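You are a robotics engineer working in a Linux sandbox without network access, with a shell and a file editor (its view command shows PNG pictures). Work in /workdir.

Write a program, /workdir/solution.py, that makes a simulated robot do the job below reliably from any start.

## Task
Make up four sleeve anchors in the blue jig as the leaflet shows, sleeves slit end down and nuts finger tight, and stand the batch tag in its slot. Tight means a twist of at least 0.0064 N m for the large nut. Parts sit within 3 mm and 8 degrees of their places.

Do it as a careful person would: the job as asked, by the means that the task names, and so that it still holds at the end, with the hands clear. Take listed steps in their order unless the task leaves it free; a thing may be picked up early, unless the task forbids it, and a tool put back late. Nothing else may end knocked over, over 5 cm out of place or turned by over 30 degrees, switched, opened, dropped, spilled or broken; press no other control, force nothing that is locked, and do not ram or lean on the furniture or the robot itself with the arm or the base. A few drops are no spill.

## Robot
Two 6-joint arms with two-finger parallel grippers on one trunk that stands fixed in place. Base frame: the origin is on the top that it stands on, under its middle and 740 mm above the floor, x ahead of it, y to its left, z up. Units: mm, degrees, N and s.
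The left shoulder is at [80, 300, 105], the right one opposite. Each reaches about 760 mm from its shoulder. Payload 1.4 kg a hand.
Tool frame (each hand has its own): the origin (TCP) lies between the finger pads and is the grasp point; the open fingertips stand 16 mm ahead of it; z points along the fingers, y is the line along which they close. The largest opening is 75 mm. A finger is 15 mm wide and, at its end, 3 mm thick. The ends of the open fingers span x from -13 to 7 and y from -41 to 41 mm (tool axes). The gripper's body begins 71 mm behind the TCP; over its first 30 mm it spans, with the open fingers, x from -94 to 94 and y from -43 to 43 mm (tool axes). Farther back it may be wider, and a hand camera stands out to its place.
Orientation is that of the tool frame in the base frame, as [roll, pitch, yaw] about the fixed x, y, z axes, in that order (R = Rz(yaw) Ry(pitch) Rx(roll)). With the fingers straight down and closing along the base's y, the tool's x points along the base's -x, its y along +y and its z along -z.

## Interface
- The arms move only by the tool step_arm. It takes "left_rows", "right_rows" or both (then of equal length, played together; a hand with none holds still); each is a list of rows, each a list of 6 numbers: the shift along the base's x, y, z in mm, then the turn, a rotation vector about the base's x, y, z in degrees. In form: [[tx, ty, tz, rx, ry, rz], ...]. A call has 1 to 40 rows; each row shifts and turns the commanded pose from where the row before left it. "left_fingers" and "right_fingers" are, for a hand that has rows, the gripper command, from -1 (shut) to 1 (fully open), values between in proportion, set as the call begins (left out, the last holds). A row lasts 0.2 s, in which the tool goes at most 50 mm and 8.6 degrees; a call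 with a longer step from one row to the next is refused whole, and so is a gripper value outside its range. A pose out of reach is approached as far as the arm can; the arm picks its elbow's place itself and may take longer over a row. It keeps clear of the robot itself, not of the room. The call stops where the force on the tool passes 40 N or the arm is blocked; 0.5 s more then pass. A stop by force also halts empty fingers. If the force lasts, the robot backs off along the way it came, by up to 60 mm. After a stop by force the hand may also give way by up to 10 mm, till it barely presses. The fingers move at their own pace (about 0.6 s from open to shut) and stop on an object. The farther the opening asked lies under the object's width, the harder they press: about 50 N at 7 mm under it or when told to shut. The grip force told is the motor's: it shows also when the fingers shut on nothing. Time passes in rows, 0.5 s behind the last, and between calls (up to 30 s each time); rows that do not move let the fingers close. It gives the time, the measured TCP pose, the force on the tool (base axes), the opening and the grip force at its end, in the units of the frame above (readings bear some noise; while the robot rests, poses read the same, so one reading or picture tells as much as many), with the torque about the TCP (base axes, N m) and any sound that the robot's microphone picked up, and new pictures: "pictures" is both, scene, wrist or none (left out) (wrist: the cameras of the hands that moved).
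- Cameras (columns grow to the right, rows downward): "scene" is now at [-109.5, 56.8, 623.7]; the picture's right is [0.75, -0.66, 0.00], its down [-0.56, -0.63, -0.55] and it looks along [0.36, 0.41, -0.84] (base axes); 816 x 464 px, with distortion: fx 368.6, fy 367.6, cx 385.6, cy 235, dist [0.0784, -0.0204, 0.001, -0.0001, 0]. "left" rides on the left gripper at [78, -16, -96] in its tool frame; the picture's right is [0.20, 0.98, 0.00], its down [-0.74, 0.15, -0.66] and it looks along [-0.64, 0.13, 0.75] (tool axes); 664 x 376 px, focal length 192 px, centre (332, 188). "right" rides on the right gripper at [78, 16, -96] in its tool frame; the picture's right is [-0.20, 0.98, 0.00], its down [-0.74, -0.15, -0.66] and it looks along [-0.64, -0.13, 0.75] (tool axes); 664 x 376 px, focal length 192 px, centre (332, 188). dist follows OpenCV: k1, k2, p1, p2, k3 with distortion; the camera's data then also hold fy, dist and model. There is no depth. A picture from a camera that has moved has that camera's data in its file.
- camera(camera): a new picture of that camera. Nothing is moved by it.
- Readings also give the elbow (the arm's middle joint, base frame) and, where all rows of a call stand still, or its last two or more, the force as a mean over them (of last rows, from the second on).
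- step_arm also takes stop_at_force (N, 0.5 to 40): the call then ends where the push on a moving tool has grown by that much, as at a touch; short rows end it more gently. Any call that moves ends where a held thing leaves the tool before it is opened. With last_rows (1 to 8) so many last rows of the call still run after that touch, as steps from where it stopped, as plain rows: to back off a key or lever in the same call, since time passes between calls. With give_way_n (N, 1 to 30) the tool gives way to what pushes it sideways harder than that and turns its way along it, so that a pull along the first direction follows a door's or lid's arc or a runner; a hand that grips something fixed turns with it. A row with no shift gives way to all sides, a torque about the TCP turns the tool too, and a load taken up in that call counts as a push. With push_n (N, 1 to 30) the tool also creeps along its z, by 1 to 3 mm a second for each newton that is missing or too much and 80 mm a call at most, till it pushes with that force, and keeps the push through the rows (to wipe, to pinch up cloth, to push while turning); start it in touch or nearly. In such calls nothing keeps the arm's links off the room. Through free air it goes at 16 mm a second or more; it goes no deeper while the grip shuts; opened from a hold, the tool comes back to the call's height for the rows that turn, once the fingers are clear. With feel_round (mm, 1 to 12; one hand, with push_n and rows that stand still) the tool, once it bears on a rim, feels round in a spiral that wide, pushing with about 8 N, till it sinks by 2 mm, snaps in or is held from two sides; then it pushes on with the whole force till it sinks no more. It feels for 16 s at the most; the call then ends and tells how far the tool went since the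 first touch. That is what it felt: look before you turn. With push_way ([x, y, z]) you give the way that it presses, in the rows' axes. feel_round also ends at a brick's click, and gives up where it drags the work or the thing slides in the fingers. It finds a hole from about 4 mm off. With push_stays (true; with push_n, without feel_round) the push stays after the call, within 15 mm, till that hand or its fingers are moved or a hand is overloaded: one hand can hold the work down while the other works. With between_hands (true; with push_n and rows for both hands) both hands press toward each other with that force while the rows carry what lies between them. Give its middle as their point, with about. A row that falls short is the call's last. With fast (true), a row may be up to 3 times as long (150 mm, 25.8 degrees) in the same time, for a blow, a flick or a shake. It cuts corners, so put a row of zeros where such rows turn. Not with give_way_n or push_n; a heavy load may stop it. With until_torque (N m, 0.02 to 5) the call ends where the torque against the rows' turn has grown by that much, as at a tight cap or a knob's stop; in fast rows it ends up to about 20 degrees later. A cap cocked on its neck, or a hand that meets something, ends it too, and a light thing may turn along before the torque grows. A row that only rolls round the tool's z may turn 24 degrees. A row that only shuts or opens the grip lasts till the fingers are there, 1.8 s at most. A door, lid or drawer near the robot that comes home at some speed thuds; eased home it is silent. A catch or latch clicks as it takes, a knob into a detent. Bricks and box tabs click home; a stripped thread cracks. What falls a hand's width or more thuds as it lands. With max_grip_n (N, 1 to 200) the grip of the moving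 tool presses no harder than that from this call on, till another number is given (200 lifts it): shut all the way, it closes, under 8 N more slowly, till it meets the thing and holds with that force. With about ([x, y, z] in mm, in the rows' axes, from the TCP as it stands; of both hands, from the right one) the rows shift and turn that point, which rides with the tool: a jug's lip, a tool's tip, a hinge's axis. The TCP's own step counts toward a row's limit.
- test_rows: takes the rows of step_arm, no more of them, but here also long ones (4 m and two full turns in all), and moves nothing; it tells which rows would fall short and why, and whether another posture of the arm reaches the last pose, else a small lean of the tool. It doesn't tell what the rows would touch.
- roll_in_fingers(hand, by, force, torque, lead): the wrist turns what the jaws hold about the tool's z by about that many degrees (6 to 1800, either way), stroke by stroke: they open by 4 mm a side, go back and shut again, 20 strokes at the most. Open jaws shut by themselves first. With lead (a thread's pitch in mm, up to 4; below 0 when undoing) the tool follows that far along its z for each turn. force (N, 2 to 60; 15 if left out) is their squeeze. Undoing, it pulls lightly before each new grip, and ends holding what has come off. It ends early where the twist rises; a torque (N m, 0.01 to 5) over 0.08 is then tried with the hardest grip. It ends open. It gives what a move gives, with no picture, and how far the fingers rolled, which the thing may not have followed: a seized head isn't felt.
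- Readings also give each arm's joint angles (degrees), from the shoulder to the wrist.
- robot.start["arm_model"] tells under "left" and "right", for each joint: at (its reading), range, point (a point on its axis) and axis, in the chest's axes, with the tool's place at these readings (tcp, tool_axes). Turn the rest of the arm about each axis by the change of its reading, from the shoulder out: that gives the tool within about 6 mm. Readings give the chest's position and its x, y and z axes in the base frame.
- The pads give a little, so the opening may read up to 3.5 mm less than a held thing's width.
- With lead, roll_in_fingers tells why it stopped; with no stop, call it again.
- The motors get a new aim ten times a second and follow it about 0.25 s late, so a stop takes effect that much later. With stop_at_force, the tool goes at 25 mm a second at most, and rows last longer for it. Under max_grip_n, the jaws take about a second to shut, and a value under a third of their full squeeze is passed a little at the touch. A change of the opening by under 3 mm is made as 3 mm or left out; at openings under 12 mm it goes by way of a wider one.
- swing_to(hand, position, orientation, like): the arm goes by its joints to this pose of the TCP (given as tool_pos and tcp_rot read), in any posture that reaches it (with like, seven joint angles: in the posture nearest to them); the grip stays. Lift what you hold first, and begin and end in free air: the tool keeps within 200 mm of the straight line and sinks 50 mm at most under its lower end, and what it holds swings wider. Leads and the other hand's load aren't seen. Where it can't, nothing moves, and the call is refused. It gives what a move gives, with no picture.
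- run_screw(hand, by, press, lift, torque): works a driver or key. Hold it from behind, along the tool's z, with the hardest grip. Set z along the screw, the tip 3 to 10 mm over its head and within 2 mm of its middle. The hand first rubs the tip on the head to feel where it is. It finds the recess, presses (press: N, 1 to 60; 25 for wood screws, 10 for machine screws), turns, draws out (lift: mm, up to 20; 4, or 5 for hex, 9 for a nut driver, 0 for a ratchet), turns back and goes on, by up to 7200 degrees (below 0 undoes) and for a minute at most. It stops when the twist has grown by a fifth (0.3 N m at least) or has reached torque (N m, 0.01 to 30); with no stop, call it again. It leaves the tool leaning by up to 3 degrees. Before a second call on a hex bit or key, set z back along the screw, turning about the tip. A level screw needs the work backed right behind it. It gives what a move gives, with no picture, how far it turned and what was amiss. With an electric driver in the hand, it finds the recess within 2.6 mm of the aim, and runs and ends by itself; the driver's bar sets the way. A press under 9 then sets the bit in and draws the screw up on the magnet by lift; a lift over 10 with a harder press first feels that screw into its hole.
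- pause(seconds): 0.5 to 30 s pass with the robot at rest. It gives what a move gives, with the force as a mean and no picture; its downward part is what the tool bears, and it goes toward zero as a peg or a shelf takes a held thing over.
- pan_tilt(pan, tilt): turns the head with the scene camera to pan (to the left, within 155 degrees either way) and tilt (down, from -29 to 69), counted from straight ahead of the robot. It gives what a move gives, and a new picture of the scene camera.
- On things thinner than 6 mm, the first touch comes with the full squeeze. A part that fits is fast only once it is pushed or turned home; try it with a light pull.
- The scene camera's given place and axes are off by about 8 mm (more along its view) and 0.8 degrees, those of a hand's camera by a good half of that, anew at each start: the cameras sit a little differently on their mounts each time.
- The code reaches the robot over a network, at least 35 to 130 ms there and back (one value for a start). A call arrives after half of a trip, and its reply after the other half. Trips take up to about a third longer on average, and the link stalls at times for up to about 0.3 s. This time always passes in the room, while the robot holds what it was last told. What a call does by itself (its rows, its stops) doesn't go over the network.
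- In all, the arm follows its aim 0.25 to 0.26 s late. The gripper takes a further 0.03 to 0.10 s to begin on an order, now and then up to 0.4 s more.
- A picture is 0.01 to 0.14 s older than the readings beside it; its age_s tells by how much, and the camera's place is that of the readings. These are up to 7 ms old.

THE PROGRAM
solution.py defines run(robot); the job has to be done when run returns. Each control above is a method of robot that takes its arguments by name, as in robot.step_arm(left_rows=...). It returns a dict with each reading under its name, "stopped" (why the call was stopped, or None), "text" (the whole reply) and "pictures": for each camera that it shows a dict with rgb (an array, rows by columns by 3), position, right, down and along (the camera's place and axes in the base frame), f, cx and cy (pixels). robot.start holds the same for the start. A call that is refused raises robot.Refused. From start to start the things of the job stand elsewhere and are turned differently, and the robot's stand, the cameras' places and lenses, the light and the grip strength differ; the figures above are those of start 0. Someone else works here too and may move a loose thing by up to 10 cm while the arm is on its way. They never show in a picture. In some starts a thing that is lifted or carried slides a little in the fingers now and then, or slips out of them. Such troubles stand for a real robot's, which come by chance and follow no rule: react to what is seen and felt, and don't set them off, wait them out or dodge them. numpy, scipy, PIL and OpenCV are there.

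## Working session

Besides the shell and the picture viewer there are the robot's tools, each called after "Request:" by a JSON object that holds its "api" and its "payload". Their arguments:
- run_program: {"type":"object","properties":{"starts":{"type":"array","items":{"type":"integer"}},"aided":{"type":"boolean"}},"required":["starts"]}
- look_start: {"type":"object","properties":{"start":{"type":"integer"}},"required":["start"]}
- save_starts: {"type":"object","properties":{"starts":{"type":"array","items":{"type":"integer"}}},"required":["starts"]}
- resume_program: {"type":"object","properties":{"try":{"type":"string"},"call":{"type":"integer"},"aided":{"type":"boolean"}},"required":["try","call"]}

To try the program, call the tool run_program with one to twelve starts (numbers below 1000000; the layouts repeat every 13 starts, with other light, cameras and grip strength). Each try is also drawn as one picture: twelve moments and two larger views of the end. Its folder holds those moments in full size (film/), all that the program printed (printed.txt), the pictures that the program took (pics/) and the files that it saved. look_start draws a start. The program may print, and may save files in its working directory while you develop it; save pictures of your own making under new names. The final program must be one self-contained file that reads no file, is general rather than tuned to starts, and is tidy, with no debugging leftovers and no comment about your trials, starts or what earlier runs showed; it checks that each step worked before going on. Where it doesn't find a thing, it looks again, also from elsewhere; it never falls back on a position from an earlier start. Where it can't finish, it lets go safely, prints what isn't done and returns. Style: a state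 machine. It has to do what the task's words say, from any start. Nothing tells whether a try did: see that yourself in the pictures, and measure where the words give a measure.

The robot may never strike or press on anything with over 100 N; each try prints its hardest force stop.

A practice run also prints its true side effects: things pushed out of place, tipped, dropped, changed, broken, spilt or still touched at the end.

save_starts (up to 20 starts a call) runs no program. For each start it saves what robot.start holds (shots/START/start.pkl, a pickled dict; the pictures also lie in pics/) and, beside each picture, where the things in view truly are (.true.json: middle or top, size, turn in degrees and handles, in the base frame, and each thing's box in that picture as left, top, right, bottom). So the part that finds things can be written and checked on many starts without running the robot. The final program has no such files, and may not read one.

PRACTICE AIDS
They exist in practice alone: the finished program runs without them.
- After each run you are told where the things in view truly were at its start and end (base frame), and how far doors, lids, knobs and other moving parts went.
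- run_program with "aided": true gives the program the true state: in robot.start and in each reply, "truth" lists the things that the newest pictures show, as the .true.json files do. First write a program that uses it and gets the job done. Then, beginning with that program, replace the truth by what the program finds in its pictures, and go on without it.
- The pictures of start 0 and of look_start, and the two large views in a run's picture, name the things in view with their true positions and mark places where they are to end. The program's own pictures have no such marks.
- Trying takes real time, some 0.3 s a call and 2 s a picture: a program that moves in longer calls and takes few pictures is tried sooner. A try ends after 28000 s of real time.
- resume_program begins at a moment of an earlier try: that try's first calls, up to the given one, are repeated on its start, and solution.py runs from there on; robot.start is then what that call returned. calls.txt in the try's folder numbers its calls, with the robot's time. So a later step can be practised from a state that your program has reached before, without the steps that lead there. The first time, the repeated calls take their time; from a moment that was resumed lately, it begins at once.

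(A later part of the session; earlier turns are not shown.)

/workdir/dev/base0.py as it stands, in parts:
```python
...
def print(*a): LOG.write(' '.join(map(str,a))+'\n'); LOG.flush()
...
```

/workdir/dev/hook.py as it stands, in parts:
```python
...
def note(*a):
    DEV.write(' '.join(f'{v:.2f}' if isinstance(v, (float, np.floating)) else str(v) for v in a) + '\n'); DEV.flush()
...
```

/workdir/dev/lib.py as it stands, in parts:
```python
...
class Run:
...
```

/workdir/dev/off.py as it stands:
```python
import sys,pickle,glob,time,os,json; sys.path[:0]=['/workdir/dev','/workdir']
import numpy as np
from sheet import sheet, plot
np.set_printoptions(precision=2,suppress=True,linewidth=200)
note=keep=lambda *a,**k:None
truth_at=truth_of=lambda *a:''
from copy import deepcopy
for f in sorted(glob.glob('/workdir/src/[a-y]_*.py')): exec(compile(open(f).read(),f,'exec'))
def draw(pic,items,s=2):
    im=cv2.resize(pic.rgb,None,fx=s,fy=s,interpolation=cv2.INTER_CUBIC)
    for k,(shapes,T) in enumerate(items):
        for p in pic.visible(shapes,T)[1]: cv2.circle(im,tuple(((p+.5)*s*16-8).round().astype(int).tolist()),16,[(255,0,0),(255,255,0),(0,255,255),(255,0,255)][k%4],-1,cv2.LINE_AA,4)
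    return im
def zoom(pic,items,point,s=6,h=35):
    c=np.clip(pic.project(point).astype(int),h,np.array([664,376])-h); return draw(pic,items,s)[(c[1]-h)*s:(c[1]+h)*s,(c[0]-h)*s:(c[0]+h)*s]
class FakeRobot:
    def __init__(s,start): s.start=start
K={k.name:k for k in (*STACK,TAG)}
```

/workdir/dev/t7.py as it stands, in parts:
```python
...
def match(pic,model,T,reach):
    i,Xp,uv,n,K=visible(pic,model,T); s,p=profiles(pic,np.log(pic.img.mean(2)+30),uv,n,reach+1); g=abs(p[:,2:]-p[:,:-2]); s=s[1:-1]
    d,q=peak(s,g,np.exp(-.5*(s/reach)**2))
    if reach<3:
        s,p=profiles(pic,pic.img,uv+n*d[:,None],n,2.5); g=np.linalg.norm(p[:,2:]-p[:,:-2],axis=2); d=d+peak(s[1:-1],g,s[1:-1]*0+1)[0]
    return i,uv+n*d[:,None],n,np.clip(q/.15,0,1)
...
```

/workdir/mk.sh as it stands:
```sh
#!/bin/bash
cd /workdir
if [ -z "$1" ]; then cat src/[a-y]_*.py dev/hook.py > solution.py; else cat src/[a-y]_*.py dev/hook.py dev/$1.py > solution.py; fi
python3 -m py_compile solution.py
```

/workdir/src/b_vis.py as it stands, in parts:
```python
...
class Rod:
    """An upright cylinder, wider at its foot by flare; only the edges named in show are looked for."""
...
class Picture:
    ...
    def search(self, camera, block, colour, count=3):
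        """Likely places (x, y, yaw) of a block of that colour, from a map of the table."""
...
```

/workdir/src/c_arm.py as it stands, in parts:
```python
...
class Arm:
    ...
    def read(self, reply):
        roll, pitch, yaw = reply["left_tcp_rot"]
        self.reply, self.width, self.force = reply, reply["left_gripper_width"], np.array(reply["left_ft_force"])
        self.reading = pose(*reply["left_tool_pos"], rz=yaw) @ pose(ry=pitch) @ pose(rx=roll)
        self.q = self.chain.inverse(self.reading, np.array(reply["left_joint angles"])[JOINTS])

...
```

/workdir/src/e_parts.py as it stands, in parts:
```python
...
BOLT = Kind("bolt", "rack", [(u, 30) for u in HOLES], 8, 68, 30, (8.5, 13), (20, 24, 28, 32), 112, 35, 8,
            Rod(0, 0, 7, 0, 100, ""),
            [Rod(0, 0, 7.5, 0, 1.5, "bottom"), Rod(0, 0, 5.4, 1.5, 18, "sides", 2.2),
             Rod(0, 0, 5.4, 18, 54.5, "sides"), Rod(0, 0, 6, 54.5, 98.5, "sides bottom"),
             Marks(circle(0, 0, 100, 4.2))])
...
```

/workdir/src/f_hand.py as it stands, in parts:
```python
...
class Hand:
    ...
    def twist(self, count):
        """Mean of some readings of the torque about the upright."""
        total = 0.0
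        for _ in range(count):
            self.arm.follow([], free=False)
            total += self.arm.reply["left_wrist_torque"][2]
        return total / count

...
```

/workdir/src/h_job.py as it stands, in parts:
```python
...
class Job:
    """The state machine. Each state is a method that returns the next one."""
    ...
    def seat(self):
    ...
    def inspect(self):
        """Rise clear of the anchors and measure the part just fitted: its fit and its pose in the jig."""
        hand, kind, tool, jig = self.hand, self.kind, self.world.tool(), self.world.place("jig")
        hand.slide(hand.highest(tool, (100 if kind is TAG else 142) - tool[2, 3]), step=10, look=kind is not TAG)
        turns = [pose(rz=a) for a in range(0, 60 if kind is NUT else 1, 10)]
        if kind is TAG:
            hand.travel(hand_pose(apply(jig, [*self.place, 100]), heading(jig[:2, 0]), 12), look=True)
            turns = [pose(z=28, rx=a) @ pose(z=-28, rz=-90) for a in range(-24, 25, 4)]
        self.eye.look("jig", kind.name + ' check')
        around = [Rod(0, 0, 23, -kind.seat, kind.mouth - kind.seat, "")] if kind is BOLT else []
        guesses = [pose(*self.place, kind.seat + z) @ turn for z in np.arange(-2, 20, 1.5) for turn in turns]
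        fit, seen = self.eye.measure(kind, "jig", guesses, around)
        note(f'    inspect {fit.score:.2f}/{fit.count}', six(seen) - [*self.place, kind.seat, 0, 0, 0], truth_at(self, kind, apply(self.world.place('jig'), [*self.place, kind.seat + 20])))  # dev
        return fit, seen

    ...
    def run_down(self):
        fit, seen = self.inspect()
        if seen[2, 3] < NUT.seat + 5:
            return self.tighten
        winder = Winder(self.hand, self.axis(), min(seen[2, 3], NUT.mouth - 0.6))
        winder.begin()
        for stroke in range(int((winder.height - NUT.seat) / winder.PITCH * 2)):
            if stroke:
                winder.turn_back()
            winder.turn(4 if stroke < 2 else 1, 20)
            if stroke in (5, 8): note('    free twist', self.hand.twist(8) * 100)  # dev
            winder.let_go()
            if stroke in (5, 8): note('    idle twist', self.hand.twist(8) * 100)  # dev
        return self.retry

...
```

```bash
cd /workdir; cat > dev/sum.sh <<'E'
#!/bin/bash
# summary of troubles in runs
for d in "$@"; do echo "== $d"; grep -E "RECOVER|STOPPED|DROPPED|BAD|NOT SEEN|seek|RETAKE|LOST|sound" $d/dev.txt | cut -c1-200 | head -${N:-12}
python3 - $d <<'P'
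import sys,re,numpy as np
L=open(sys.argv[1]+'/dev.txt').read().split('\n'); kind=None; g={}; ins={}; tw=[]; seat={}; fnd=[]; jig=[]
for l in L:
    if l.startswith('APPROACH'): kind=l.split()[1]
    m=re.match(r'\s+gauge (\S+)/(\d+) \S+ \[(.*?)\] other (\S+)/(\d+) \S+ \[(.*?)\]',l)
    if m:
        z=float(m[3].split()[2]); g.setdefault(kind,[]).append(max(float(m[1]),float(m[4])))
        if abs(z)>3 or abs(float(m[6].split()[2]))>4: print('   slide',kind,l[:200])
    m=re.match(r'\s+inspect (\S+)/(\d+) \[(.*?)\](.*)',l)
    if m: ins.setdefault(kind,[]).append(f'{m[1]}:{float(m[3].split()[2]):.1f}'+(m[3]+m[4] if kind=='tag' else ''))
    m=re.match(r'\s+twist (\S+) (\S+)',l)
    if m: tw.append(float(m[2]))
    m=re.match(r'\s+seated (\S+) (\S+)',l)
    if m: seat.setdefault(kind,[]).append(round(float(m[1])-float(m[2]),1))
    m=re.search(r' jig (\d+)/(\d+)',l)
    if m and int(m[2])>=60: jig.append(int(m[1]))
    m=re.search(r' (rack|board) (\d+)/(\d+)',l)
    if m and int(m[3])>=60: fnd.append(int(m[2]))
print('   gauge min',{k:min(v) for k,v in g.items()},'jig',sorted(jig)[:3],'holder',sorted(fnd)[:3]); print('   inspect',ins); print('   seat',seat); print('   twist',tw)
P
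done
E
chmod +x dev/sum.sh; dev/sum.sh runs/018_start2; grep -E "stroke|back|twist|inspect" runs/018_start2/dev.txt | sed -n 13,90p | cut -c1-170; awk '/APPROACH tag/{c++} c>=1' runs/018_start2/dev.txt | cut -c1-200
```

```text
== runs/018_start2
  [6] seek: h86 shift [0.05 0.01 0.03]
  [7] seek: h94 shift [ 0.04 -0.02  0.  ]
   gauge min {'bolt': 0.66, 'sleeve': 0.66, 'washer': 0.67, 'nut': 0.55, 'tag': 0.67} jig [48, 49, 50] holder [54, 55, 55]
   inspect {'bolt': ['0.73:2.3', '0.82:1.1', '0.89:2.4', '0.85:2.3'], 'sleeve': ['0.55:2.4', '0.48:11.6', '0.61:1.1', '0.61:1.1'], 'washer': ['0.68:1.0', '0.62:1.0', '0.64:2.4', '0.65:-0.4'], 'nut': ['0.65:11.6', '0.67:2.4', '0.66:3.8', '0.64:11.6', '0.58:2.5', '0.68:1.2', '0.62:11.5', '0.74:2.5', '0.65:2.5', '0.59:11.6', '0.60:2.5', '0.59:2.6'], 'tag': ["0.89:-0.6 -0.11  -0.28  -0.56   0.66  -0.29 -89.86 ('TRUTH', [205.0, 460.0, 36.0], 90.0, 0)"]}
   seat {'bolt': [0.0, 0.8, 1.2, 1.0], 'sleeve': [1.0, 0.6, 0.8, 0.1], 'washer': [0.3, 0.7, -0.2, 0.6], 'tag': [-0.6]}
   twist [1.62, 2.12, 0.0, 2.25, 4.88, 3.12, 4.25, 3.0, 0.5, 6.0, 3.0, 5.37]
    inspect 0.65/76 [ 0.29 -0.01 11.55  0.01  0.   40.41] 
    stroke 106.53 [-0.4  -1.19 -0.4 ] [0. 0. 0. 0. 0. 0.] [0.9 0.8 4.1] [-0.02, -0.02, 0.04] 18.50
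    back [-1.29  0.54  0.28]
    stroke 105.65 [-0.92 -0.71 -0.34] [ 0.9  -0.37 -0.2   0.23  0.54 -0.2 ] [1.2 0.1 4.1] [0.01, 0.03, 0.04] 18.50
    back [-0.07  0.57  0.67]
    stroke 104.78 [ 0.08 -0.61  0.56] [ 0.95 -0.77 -0.67  0.73  0.73 -0.67] [ 3.2 -0.6  1.5] [0.05, 0.02, 0.09] 18.50
    back [ 0.24 -0.82 -0.9 ]
    stroke 103.90 [-0.   -0.52 -0.84] [ 0.79 -0.2  -0.04  1.34  1.16 -0.04] [1.2 0.5 1.1] [0.01, -0.01, 0.02] 18.50
    back [-0.56  0.43 -0.48]
    stroke 103.03 [ 0.74 -0.24 -0.31] [ 1.18 -0.49  0.3   1.26  1.82  0.3 ] [1.3 0.3 1.6] [0.01, -0.03, 0.02] 18.50
    back [ 1.15 -0.6  -0.22]
    stroke 102.15 [-0.43 -0.43 -0.22] [ 0.38 -0.07  0.46  0.92  2.43  0.46] [1.1 0.  0.8] [-0.03, 0.06, 0.01] 18.50
    free twist 2.00
    idle twist 1.75
    back [0.94 0.73 0.26]
    stroke 101.28 [-0.18 -0.05  0.31] [-0.28 -0.59  0.27  1.08  2.4   0.27] [ 2.  -0.4  2.6] [0.01, 0.0, 0.05] 18.50
    back [-0.97 -0.2  -0.09]
    stroke 100.40 [ 0.42 -0.05 -0.02] [ 0.4  -0.45  0.33  1.23  2.6   0.33] [ 1.2 -1.1 -0.7] [-0.02, -0.02, 0.02] 18.50
    back [-0.05 -0.27 -0.6 ]
    stroke 99.53 [ 0.36 -0.44 -0.41] [ 0.43 -0.26  0.75  0.92  2.86  0.75] [3.  0.9 1.3] [0.0, -0.01, 0.03] 18.50
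    free twist 2.88
    idle twist 1.00
    back [ 0.15 -0.16  0.98]
    stroke 98.65 [0.22 0.34 0.85] [ 0.32 -0.15  0.06  0.63  3.53  0.06] [2.1 0.1 3.7] [-0.03, 0.02, 0.02] 18.50
    back [-0.85  0.57 -0.14]
    stroke 97.78 [ 0.23 -0.05  0.02] [ 0.92 -0.55  0.16  1.79  3.56  0.16] [1.5 0.6 1.9] [-0.03, -0.03, -0.02] 18.50
    inspect 0.67/76 [-0.04  0.31  2.36 -0.02 -0.   40.73] 
    stroke 97.62 [-0.08 -0.79 -0.58] [0. 0. 0. 0. 0. 0.] [ 0.9 -1.5 10. ] [-0.12, 0.08, 0.08] 18.20
    twist 3.62 1.62
    back [0.04 1.63 0.83]
    stroke 97.50 [-0.66 -2.44  0.33] [-0.03 -1.14 -0.58  0.27  0.25 -0.58] [-0.3 -0.3 11.9] [-0.16, 0.09, 0.07] 18.20
    twist 4.25 2.12
    back [0.46 0.28 0.65]
    stroke 97.50 [-0.43 -0.6  -0.19] [-0.35 -1.34 -1.03 -0.12  0.73 -1.03] [ 0.   0.  11.3] [-0.15, 0.1, 0.08] 18.20
    twist 3.75 0.00
    inspect 0.66/76 [ 0.2   0.39  3.82 -0.01  0.01 40.64] 
    inspect 0.64/76 [ 0.21 -0.27 11.6   0.01 -0.01 20.53] ('TRUTH', [215.0, 282.0, 112.0], -66.0, 0)
    stroke 106.53 [-0.35 -1.65 -0.65] [0. 0. 0. 0. 0. 0.] [1.2 1.4 1.5] [-0.01, -0.02, 0.0] 18.50
    back [1.05 0.97 2.45]
    stroke 105.65 [-1.17 -2.13  1.57] [-0.74 -0.68 -1.71  0.45  0.99 -1.71] [ 1.2 -0.1  6.5] [-0.05, 0.15, 0.05] 18.50
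    back [ 0.9  -0.57  0.91]
    stroke 104.78 [-0.5  -0.86  1.09] [-1.36 -0.28 -2.35  1.22  2.09 -2.35] [ 1.6 -0.5  2.9] [-0.01, 0.01, 0.0] 18.50
    back [0.45 0.17 0.56]
    stroke 103.90 [ 0.18 -0.56 -0.44] [-1.68 -0.4  -2.74  1.4   2.61 -2.74] [1.3 0.6 1.6] [0.0, 0.04, 0.04] 18.50
    back [-0.33 -0.02 -0.26]
    stroke 103.03 [-0.52 -0.16 -0.07] [-1.45 -0.39 -2.56  1.42  2.88 -2.56] [ 1.9 -0.4  3.4] [0.0, 0.0, 0.02] 18.50
    back [-0.72 -0.71 -0.9 ]
    stroke 102.15 [ 0.69 -0.66 -0.77] [-0.95  0.1  -1.93  1.74  2.86 -1.93] [1.5 0.5 0.2] [-0.04, 0.02, 0.03] 18.50
    free twist 1.12
    idle twist 3.12
    back [0.27 0.46 0.31]
    stroke 101.28 [-0.32 -1.52  0.14] [-1.13 -0.22 -2.15  1.38  3.26 -2.15] [ 1.7 -1.4  2.8] [-0.02, 0.0, 0.07] 18.50
    back [ 0.03  1.62 -0.4 ]
    stroke 100.40 [ 0.24 -1.71 -0.12] [-1.16 -1.35 -1.86  1.51  4.05 -1.86] [ 1.3 -0.5  2.6] [-0.08, 0.02, 0.03] 18.50
    back [-0.52 -0.52  0.05]
    stroke 99.53 [0.09 0.36 0.06] [-0.79 -0.99 -1.9   1.72  4.72 -1.9 ] [ 1.2 -1.2  2.9] [-0.01, 0.04, 0.05] 18.50
    free twist 1.88
    idle twist 1.50
    back [ 0.29 -0.42 -0.08]
    stroke 98.65 [-0.16 -0.14  0.68] [-1.   -0.69 -1.85  1.73  4.56 -1.85] [ 1.6 -0.9  3.2] [0.0, 0.1, 0.01] 18.50
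    back [ 0.21 -1.4  -0.53]
    stroke 97.78 [ 0.23  0.55 -0.04] [-1.14  0.28 -1.48  1.76  4.42 -1.48] [ 0.7 -0.4  2.5] [-0.02, 0.04, 0.01] 18.50
    inspect 0.58/75 [ 0.49  0.05  2.48 -0.01  0.01 29.57] ('TRUTH', [215.0, 282.0, 103.0], 114.0, 0)
    stroke 97.62 [-0.45 -1.69  0.42] [0. 0. 0. 0. 0. 0.] [-0.3 -0.1  9.7] [-0.09, 0.12, 0.04] 18.20
    twist 4.38 2.25
    back [1.19 0.24 1.78]
    stroke 97.50 [-1.69 -1.18  1.51] [-0.84 -0.17 -1.24 -0.64  0.98 -1.24] [ 0.7 -1.1 12. ] [-0.06, 0.22, 0.1] 18.20
    twist 5.00 4.88
    back [-0.52  0.61  0.5 ]
    stroke 97.50 [-0.97 -1.38 -0.07] [-0.47 -0.59 -1.59 -0.4   1.17 -1.59] [-0.7 -1.3 11.3] [-0.12, 0.14, 0.01] 18.20
    twist 4.62 3.12
    inspect 0.68/76 [ 0.25 -0.41  1.19  0.01  0.01 20.81] ('TRUTH', [215.0, 282.0, 103.0], -66.0, 0)
    inspect 0.62/76 [ 0.22  0.19 11.5  -0.01  0.01  0.35] ('TRUTH', [215.0, 394.0, 112.0], -27.0, 0)
    stroke 106.53 [ 1.34 -1.73 -0.29] [0. 0. 0. 0. 0. 0.] [0.4 1.2 2.5] [-0.01, -0.01, 0.04] 18.50
    back [-0.16  0.4   0.82]
    stroke 105.65 [ 0.01 -1.17  0.56] [ 0.11 -0.28 -0.57 -0.46  1.1  -0.57] [1.2 0.3 4.2] [-0.1, -0.01, 0.03] 18.50
    back [0.54 1.19 1.09]
    stroke 104.78 [ 0.13 -1.35  1.47] [-0.27 -1.12 -1.34 -0.28  1.68 -1.34] [0.2 0.6 1.4] [0.02, -0.02, 0.0] 18.50
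APPROACH tag (np.float64(-10.1), np.float64(150.55)) t 1492.70
    travel legs 1 gap 21.07
      . 1062 [196.93 578.32 166.54] F [-0.7 -2.1  0. ] w 31.00  
  [1062] tag watch: h96 shift [ 0.  0. -0.]
    find board (np.float64(0.7), 229) None [234.75 640.77   1.53]
    grip lean 0 turn 10.77 r 342.24 gap 55.00
    travel legs 1 gap 19.45
      . 1063 [111.21 638.54 100.51] F [-0.3 -1.4  0.1] w 31.00  
  [1063] tag above: h97 board 67/195 shift [ 0.03  0.04 -0.09]
TAKE tag (np.float64(-10.1), np.float64(150.55)) t 1504.70
      . 1064 [115.14 639.82  62.38] F [ 0.4 -0.4  0.5] w 31.00  
      . 1065 [114.43 637.55  56.74] F [0.2 2.1 0.8] w 31.00  
      . 1066 [114.14 637.05  56.74] F [ 0.5 -1.8 -0.3] w 31.00  
      . 1067 [114.23 637.05  56.74] F [-0.5 -2.5  0. ] w 31.00  
  [1067] tag around: h97 board 72/179 shift [-0.25  0.16  0.16]
      . 1068 [114.65 637.22  57.47] F [-0.5 -2.7 -1.1] w 31.00  
      . 1069 [114.75 637.41  57.46] F [-1.1 -2.4 -0.2] w 1.00  
LIFT tag (np.float64(-10.1), np.float64(150.55)) t 1512.30
      . 1070 [115.24 636.24  86.15] F [-1.   0.7 -2.2] w 1.00  
      . 1071 [114.81 636.9  109.13] F [-0.2  0.4 -1.3] w 1.00  
  [1071] tag lifted: shift [0. 0. 0.]
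    gauge 0.62/40 11 [ 0.18 -0.02  0.1  -0.   -0.09  0.  ] other 0.67/40 13 [ 0.19 -0.06  2.07 -0.03 -0.13  0.  ] ('TRUTH', [9.9, -2.9, -0.6], 1)
CARRY tag (np.float64(-10.1), np.float64(150.55)) t 1515.40
    travel legs 1 gap 52.81
      . 1072 [232.07 506.83 118.72] F [1.3 3.  0.1] w 1.00  
  [1072] tag near: jig 49/152 shift [-0.4   0.28  0.3 ]
    gauge 0.81/41 19 [ 0.23  0.01  0.35 -0.05 -0.19  0.  ] other 0.83/41 20 [ 0.13 -0.04  2.01 -0.04 -0.15 -0.  ] ('TRUTH', [8.0, -3.5, -0.6], 1)
AIM tag (np.float64(-10.1), np.float64(150.55)) t 1519.70
      . 1073 [196.87 464.3   84.78] F [0.6 1.7 0.5] w 1.00  
  [1073] tag high: jig 68/72 shift [ 0.42 -0.21 -0.05]
    gauge 0.77/41 17 [ 0.26 -0.07  0.51 -0.12 -0.27  0.  ] other 0.79/39 17 [ 0.18 -0.13  2.03 -0.14 -0.2   0.  ] ('TRUTH', [8.2, -4.4, -0.4], 1)
      . 1074 [195.98 463.12  72.6 ] F [-0.2 -0.8  1.4] w 1.00  
      . 1075 [195.98 463.12  72.6 ] F [0.3 0.3 1.3] w 1.00  
  [1075] tag hover: jig 71/57 shift [0. 0. 0.]
    gauge 0.71/39 14 [ 0.25 -0.09  0.71 -0.14 -0.23  0.  ] other 0.72/40 15 [ 0.2  -0.16  2.01 -0.16 -0.21  0.  ] ('TRUTH', [8.9, -4.7, -0.7], 1)
INSERT tag (np.float64(-10.1), np.float64(150.55)) t 1524.40
      . 1076 [197.02 463.37  70.62] F [-0.8 -1.9  0.1] w 1.00  
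      . 1077 [196.04 463.73  69.64] F [-0.8 -0.8 -0.4] w 1.00  
      . 1078 [196.35 464.03  69.04] F [-0.5 -2.4  0. ] w 1.00  
    down 26 err [0.11 0.44 0.29]
      . 1079 [196.95 463.54  67.84] F [-0.2 -0.4  0.8] w 1.00  
    down 24 err [0.72 0.02 1.1 ]
      . 1080 [196.28 464.18  65.54] F [-0.4 -2.5  0.4] w 1.00  
    down 22 err [0.05 0.58 0.79]
      . 1081 [196.9  463.26  61.85] F [-0.1  0.2  1.3] w 1.00  
    down 19 err [ 0.58 -0.1   0.11]
      . 1082 [196.33 463.9   59.54] F [ 0.7 -1.9  1.9] w 1.00  
    down 16 err [0.09 0.3  0.79]
SEAT tag (np.float64(-10.1), np.float64(150.55)) t 1529.80
      . 1083 [196.36 463.16  55.25] F [-0.2 -0.6  1. ] w 1.00  
    down 12 err [ 0.05 -0.43  0.51]
      . 1084 [195.9  463.59  51.25] F [-0.4 -0.1  2.8] w 1.00  
    down 8 err [-0.41 -0.01  0.5 ]
      . 1085 [196.99 463.21  51.14] F [1.1 1.3 7.6] w 1.00  
    down 4 err [ 0.75 -0.3   4.4 ]
    seated 8.40 9
      . 1086 [196.29 463.78  51.23] F [ 0.3 -0.2  3.8] w 1.00  
      . 1087 [196.3  463.69  51.14] F [ 0.4 -0.4  0. ] w 30.00  
CHECK tag (np.float64(-10.1), np.float64(150.55)) t 1534.20
      . 1088 [195.03 461.29  98.23] F [ 0.4 -0.3 -1.3] w 30.00  
    travel legs 1 gap 17.86
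      . 1089 [196.92 463.73 100.4 ] F [0.8 0.6 0.8] w 30.00  
  [1089] tag check: h96 jig 55/225 shift [ 0.02 -0.21  0.02]
    inspect 0.89/46 [ -0.11  -0.28  -0.56   0.66  -0.29 -89.86] ('TRUTH', [205.0, 460.0, 36.0], 90.0, 0)
DONE tag (np.float64(-10.1), np.float64(150.55)) t 1540.80
CHOOSE tag (np.float64(-10.1), np.float64(150.55)) t 1540.80
FINISH tag (np.float64(-10.1), np.float64(150.55)) t 1540.80
      . 1090 [195.94 461.88 142.83] F [-1.   1.  -1.4] w 30.00  
    travel legs 1 gap 35.21
      . 1091 [349.72 297.26 188.87] F [-2.8  0.3 -3. ] w 30.00  
  [1091] end: h91 jig 0/0 shift [-0.  0.  0.]
```

View /workdir/runs/018_start2/film.png

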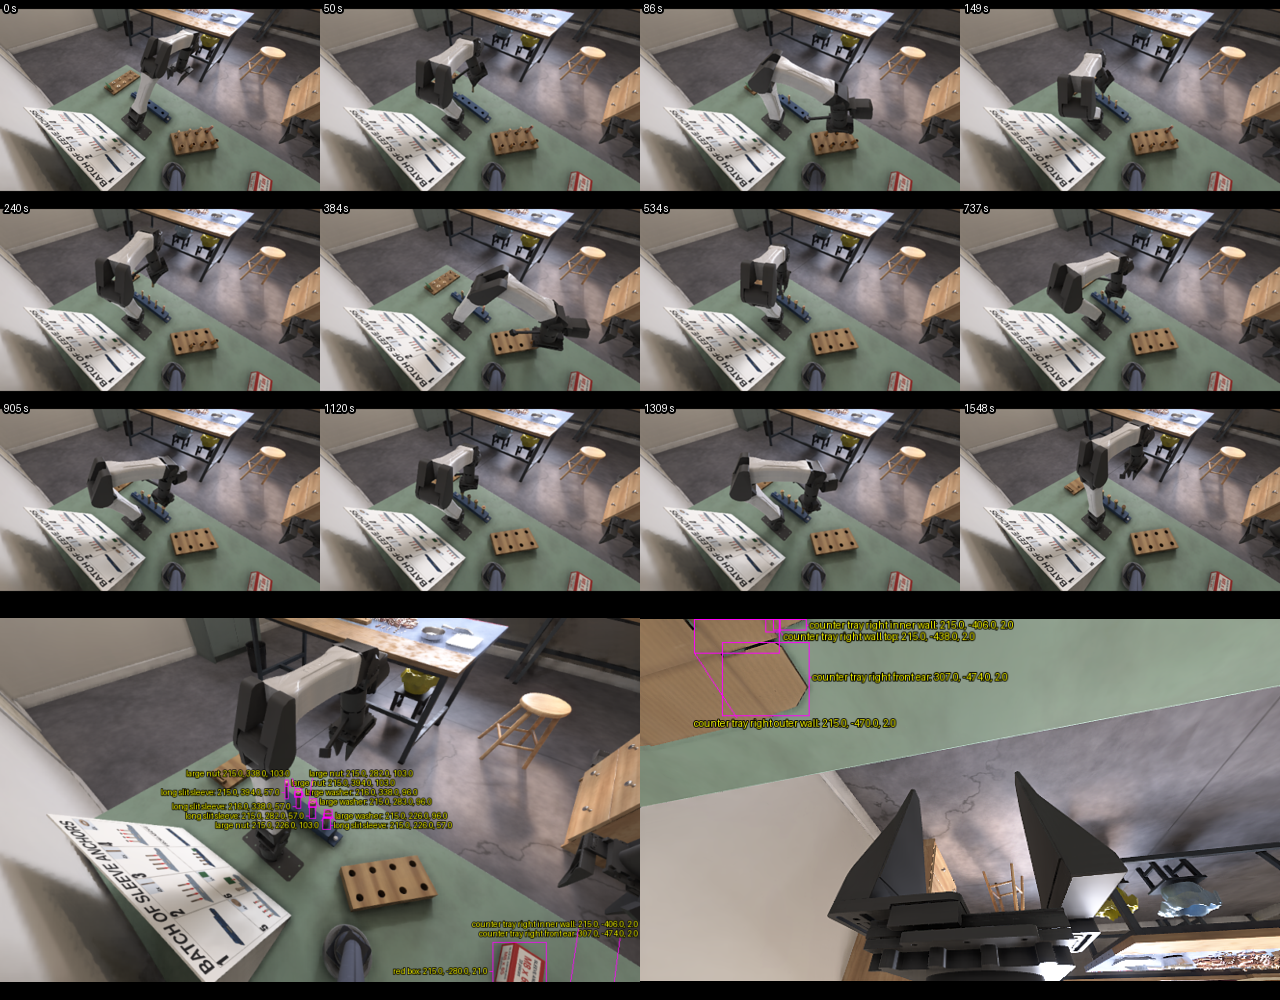

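```bash
cd /workdir; python3 - <<'E'
exec(open('/workdir/dev/lib.py').read())
R=Run('009')
for e in R.L[1:]:
    r=e['reply']; kw={k:v for k,v in e['kw'].items() if k!='left_rows'}
    if r['left_gripper_width']<20 or 'max_grip_n' in kw:
        tr=[(t['centre'],t['tilt']) for t in r.get('truth',[]) if 'bolt' in t['name'] and (t['centre'][2]>60 or t['tilt']>2)]
        print(e['n'],r['time'],len(e['kw'].get('left_rows',[])),kw,r['left_tool_pos'],r['left_gripper_width'],r['left_finger_force'],r['left_ft_force'],r['stopped'],tr)
E
```

```text
12 30.4 5 {'left_fingers': -1, 'pictures': 'wrist'} [199.3, 36.1, 101.1] 10.5 50.3 [-1.7, 2.1, 0.5] None []
13 32.7 8 {} [199.2, 39.0, 138.1] 10.5 50.1 [0.5, 0.6, -2.9] None [([201.0, 49.0, 95.0], 1)]
14 34.4 6 {'pictures': 'wrist'} [200.6, 39.6, 207.0] 10.7 50.6 [-0.6, 1.5, -1.6] None [([202.0, 48.0, 164.0], 1)]
15 38.2 16 {} [264.7, 227.1, 207.3] 10.7 50.3 [-1.2, 1.5, -2.2] None [([263.0, 229.0, 167.0], 0)]
16 39.8 5 {} [264.5, 222.7, 149.8] 10.7 50.6 [0.6, 0.4, 0.8] None [([263.0, 226.0, 110.0], 0)]
17 41.8 7 {'pictures': 'wrist'} [214.3, 224.0, 142.7] 10.7 50.3 [1.7, 0.5, 0.3] None [([214.0, 228.0, 103.0], 1)]
18 43.2 4 {} [215.1, 220.8, 130.6] 10.5 50.5 [1.0, 0.5, -0.2] None [([215.0, 225.0, 91.0], 1)]
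19 44.0 1 {} [215.1, 220.9, 130.5] 10.5 50.2 [0.5, 0.8, 1.0] None [([215.0, 226.0, 90.0], 0)]
20 44.7 1 {} [214.9, 222.5, 128.8] 10.5 49.7 [-0.6, -0.9, 0.1] None [([214.0, 226.0, 89.0], 0)]
21 45.5 1 {} [214.4, 221.4, 128.9] 10.5 50.4 [0.2, -0.5, -0.4] None [([214.0, 226.0, 89.0], 0)]
22 46.2 1 {'pictures': 'wrist'} [214.5, 221.4, 128.9] 10.7 50.6 [0.5, 0.8, -0.7] None [([214.0, 226.0, 89.0], 0)]
23 47.1 1 {} [215.5, 221.2, 128.9] 10.5 49.2 [0.9, 0.5, -0.3] None [([215.0, 226.0, 89.0], 0)]
24 47.9 1 {} [215.5, 221.2, 128.5] 10.5 50.0 [0.4, 0.5, 0.3] None [([215.0, 226.0, 89.0], 0)]
25 48.6 1 {} [215.1, 221.4, 128.1] 10.5 49.9 [0.2, -1.5, 0.6] None [([215.0, 226.0, 88.0], 0)]
26 49.4 1 {} [215.1, 222.0, 126.0] 10.7 49.7 [-0.1, -0.7, 0.1] None [([214.0, 227.0, 86.0], 0)]
27 50.1 1 {} [214.5, 220.8, 124.0] 10.7 49.8 [0.9, 1.4, 0.8] None [([214.0, 226.0, 84.0], 0)]
28 50.9 1 {} [215.0, 221.4, 121.7] 10.5 49.6 [2.0, -2.1, 2.2] None [([214.0, 226.0, 82.0], 0)]
29 51.6 1 {} [215.2, 220.6, 118.9] 10.7 50.7 [0.5, 0.4, 0.8] None [([215.0, 226.0, 79.0], 0)]
30 52.4 1 {} [215.0, 221.0, 114.1] 10.5 49.8 [0.9, -1.6, 1.1] None [([214.0, 226.0, 74.0], 0)]
31 53.2 1 {'pictures': 'wrist'} [215.0, 221.0, 114.0] 10.5 50.0 [1.2, -0.3, 1.0] None [([214.0, 226.0, 74.0], 0)]
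32 54.4 3 {} [215.2, 221.7, 104.6] 10.7 49.6 [0.2, -1.2, 0.4] None [([215.0, 226.0, 65.0], 0)]
33 55.4 2 {} [215.2, 220.9, 101.2] 10.7 50.4 [1.3, -1.0, 0.8] None [([215.0, 226.0, 61.0], 0)]
34 56.4 2 {} [214.8, 220.5, 98.0] 10.7 50.0 [1.3, 0.9, 1.3] None []
35 57.3 2 {} [214.9, 221.3, 98.1] 10.7 50.5 [0.0, -2.2, 4.3] None []
36 58.1 1 {'pictures': 'wrist'} [215.0, 221.3, 98.1] 10.5 50.0 [-0.7, -1.2, 5.6] None []
48 77.9 5 {'left_fingers': -1, 'pictures': 'wrist'} [146.7, 11.8, 103.9] 10.5 49.9 [0.0, -1.3, -0.5] None []
49 80.1 8 {} [148.3, 13.6, 140.3] 10.3 50.0 [0.5, 0.2, -2.4] None [([152.0, 24.0, 72.0], 1)]
50 81.9 6 {'pictures': 'wrist'} [148.9, 16.6, 208.0] 10.3 49.9 [-0.5, 2.2, -3.7] None [([151.0, 26.0, 140.0], 1)]
51 86.7 21 {} [267.0, 282.4, 211.0] 10.3 49.6 [0.8, -1.3, 0.2] None [([266.0, 281.0, 148.0], 1)]
52 88.5 6 {} [267.5, 281.6, 151.9] 10.3 50.0 [1.2, 0.4, 0.4] None [([267.0, 282.0, 89.0], 1)]
53 90.4 7 {'pictures': 'wrist'} [221.7, 281.5, 147.6] 10.3 49.9 [0.9, 0.9, 3.9] None [([224.0, 282.0, 84.0], 3)]
54 92.2 5 {} [224.5, 281.0, 145.3] 10.3 50.7 [-1.1, -1.7, 13.7] None [([225.0, 282.0, 84.0], 1)]
55 93.1 2 {} [226.3, 281.9, 144.0] 10.3 50.3 [-3.9, 0.1, 19.9] None [([227.0, 283.0, 84.0], 2)]
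56 94.1 2 {} [231.5, 284.8, 141.1] 10.5 49.8 [-2.0, 0.9, 24.4] None [([231.0, 285.0, 85.0], 7)]
57 95.0 2 {} [235.5, 287.1, 139.7] 10.3 50.1 [2.3, 4.3, 28.5] None [([234.0, 287.0, 85.0], 11)]
58 96.0 2 {} [235.6, 286.6, 139.3] 10.3 50.0 [1.6, 2.0, 28.2] None [([235.0, 287.0, 85.0], 11)]
59 97.1 2 {} [172.7, 264.1, 108.6] 11.2 49.3 [2.3, 1.8, 20.8] None [([192.0, 272.0, 70.0], 32)]
60 98.6 5 {} [173.9, 266.4, 108.8] 10.5 50.2 [-4.7, -5.0, 16.4] None [([191.0, 272.0, 70.0], 33)]
61 99.4 1 {'pictures': 'wrist'} [173.8, 266.4, 108.8] 10.5 49.7 [-4.6, -4.9, 16.4] None [([191.0, 273.0, 70.0], 33)]
62 101.2 5 {} [175.4, 267.8, 108.9] 10.7 49.8 [-10.9, -5.2, 16.3] None [([191.0, 273.0, 70.0], 33)]
63 102.5 4 {} [234.6, 291.1, 113.2] 10.7 49.7 [-11.2, -7.0, 4.9] None [([226.0, 287.0, 67.0], 15)]
64 103.7 3 {} [237.5, 300.6, 134.0] 10.7 49.9 [-0.4, -1.7, -3.1] None [([231.0, 299.0, 87.0], 13)]
65 104.8 3 {} [222.0, 292.7, 139.2] 10.7 49.6 [-0.5, 2.2, -2.6] None [([213.0, 291.0, 93.0], 17)]
66 105.8 2 {} [220.1, 281.2, 137.1] 10.7 50.0 [-0.5, -0.2, 0.2] None [([210.0, 276.0, 92.0], 19)]
67 106.6 1 {} [215.5, 281.1, 129.9] 10.7 50.1 [0.9, -2.6, 1.6] None [([205.0, 276.0, 85.0], 21)]
68 107.3 1 {} [215.2, 282.1, 128.3] 10.7 49.4 [0.9, -0.3, 1.5] None [([204.0, 277.0, 83.0], 21)]
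69 108.1 1 {} [215.0, 281.3, 128.1] 10.7 50.2 [0.4, 0.4, 4.8] None [([204.0, 277.0, 83.0], 21)]
70 108.8 1 {} [215.0, 282.2, 127.9] 10.7 49.9 [-0.5, 0.0, 7.5] None [([204.0, 277.0, 83.0], 20)]
71 109.6 1 {} [214.7, 281.6, 127.9] 10.7 50.0 [-0.1, 1.0, 9.5] None [([204.0, 277.0, 83.0], 20)]
72 110.4 1 {} [217.0, 282.3, 125.8] 10.7 50.4 [-2.3, 0.2, 11.4] None [([205.0, 278.0, 83.0], 22)]
73 111.1 1 {'pictures': 'wrist'} [217.1, 282.3, 125.8] 10.7 50.2 [-0.5, 0.8, 10.6] None [([205.0, 278.0, 83.0], 22)]
74 112.4 3 {} [215.1, 282.5, 133.8] 10.7 50.1 [-1.1, -0.3, -3.2] None [([201.0, 277.0, 90.0], 24)]
```

```bash
cd /workdir; python3 - <<'E'
def sub(f,a,b):
    s=open(f).read(); assert s.count(a)==1,(f,a,s.count(a)); open(f,'w').write(s.replace(a,b))
f='src/h_job.py'
sub(f,'''        around = [Rod(0, 0, 23, -kind.seat, kind.mouth - kind.seat, "")] if kind is BOLT else []
''','''        around = [Rod(0, 0, radius, -kind.seat, top - kind.seat, "")
                  for radius, top in {"bolt": [(23, 35)], "sleeve": [(23, 35), (6, 108)], "washer": [(6, 108)]}.get(kind.name, [])]
''')
sub(f,'''            if stroke in (5, 8): note('    free twist', self.hand.twist(8) * 100)  # dev
''','')
sub(f,'''            if stroke in (5, 8): note('    idle twist', self.hand.twist(8) * 100)  # dev
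''','')
E
cat > dev/x6.py <<'E'

def _short(self):
    self.inspect()
    return self.done
Job.run_down = _short
E
./mk.sh x6
```

```text
(no output)
```

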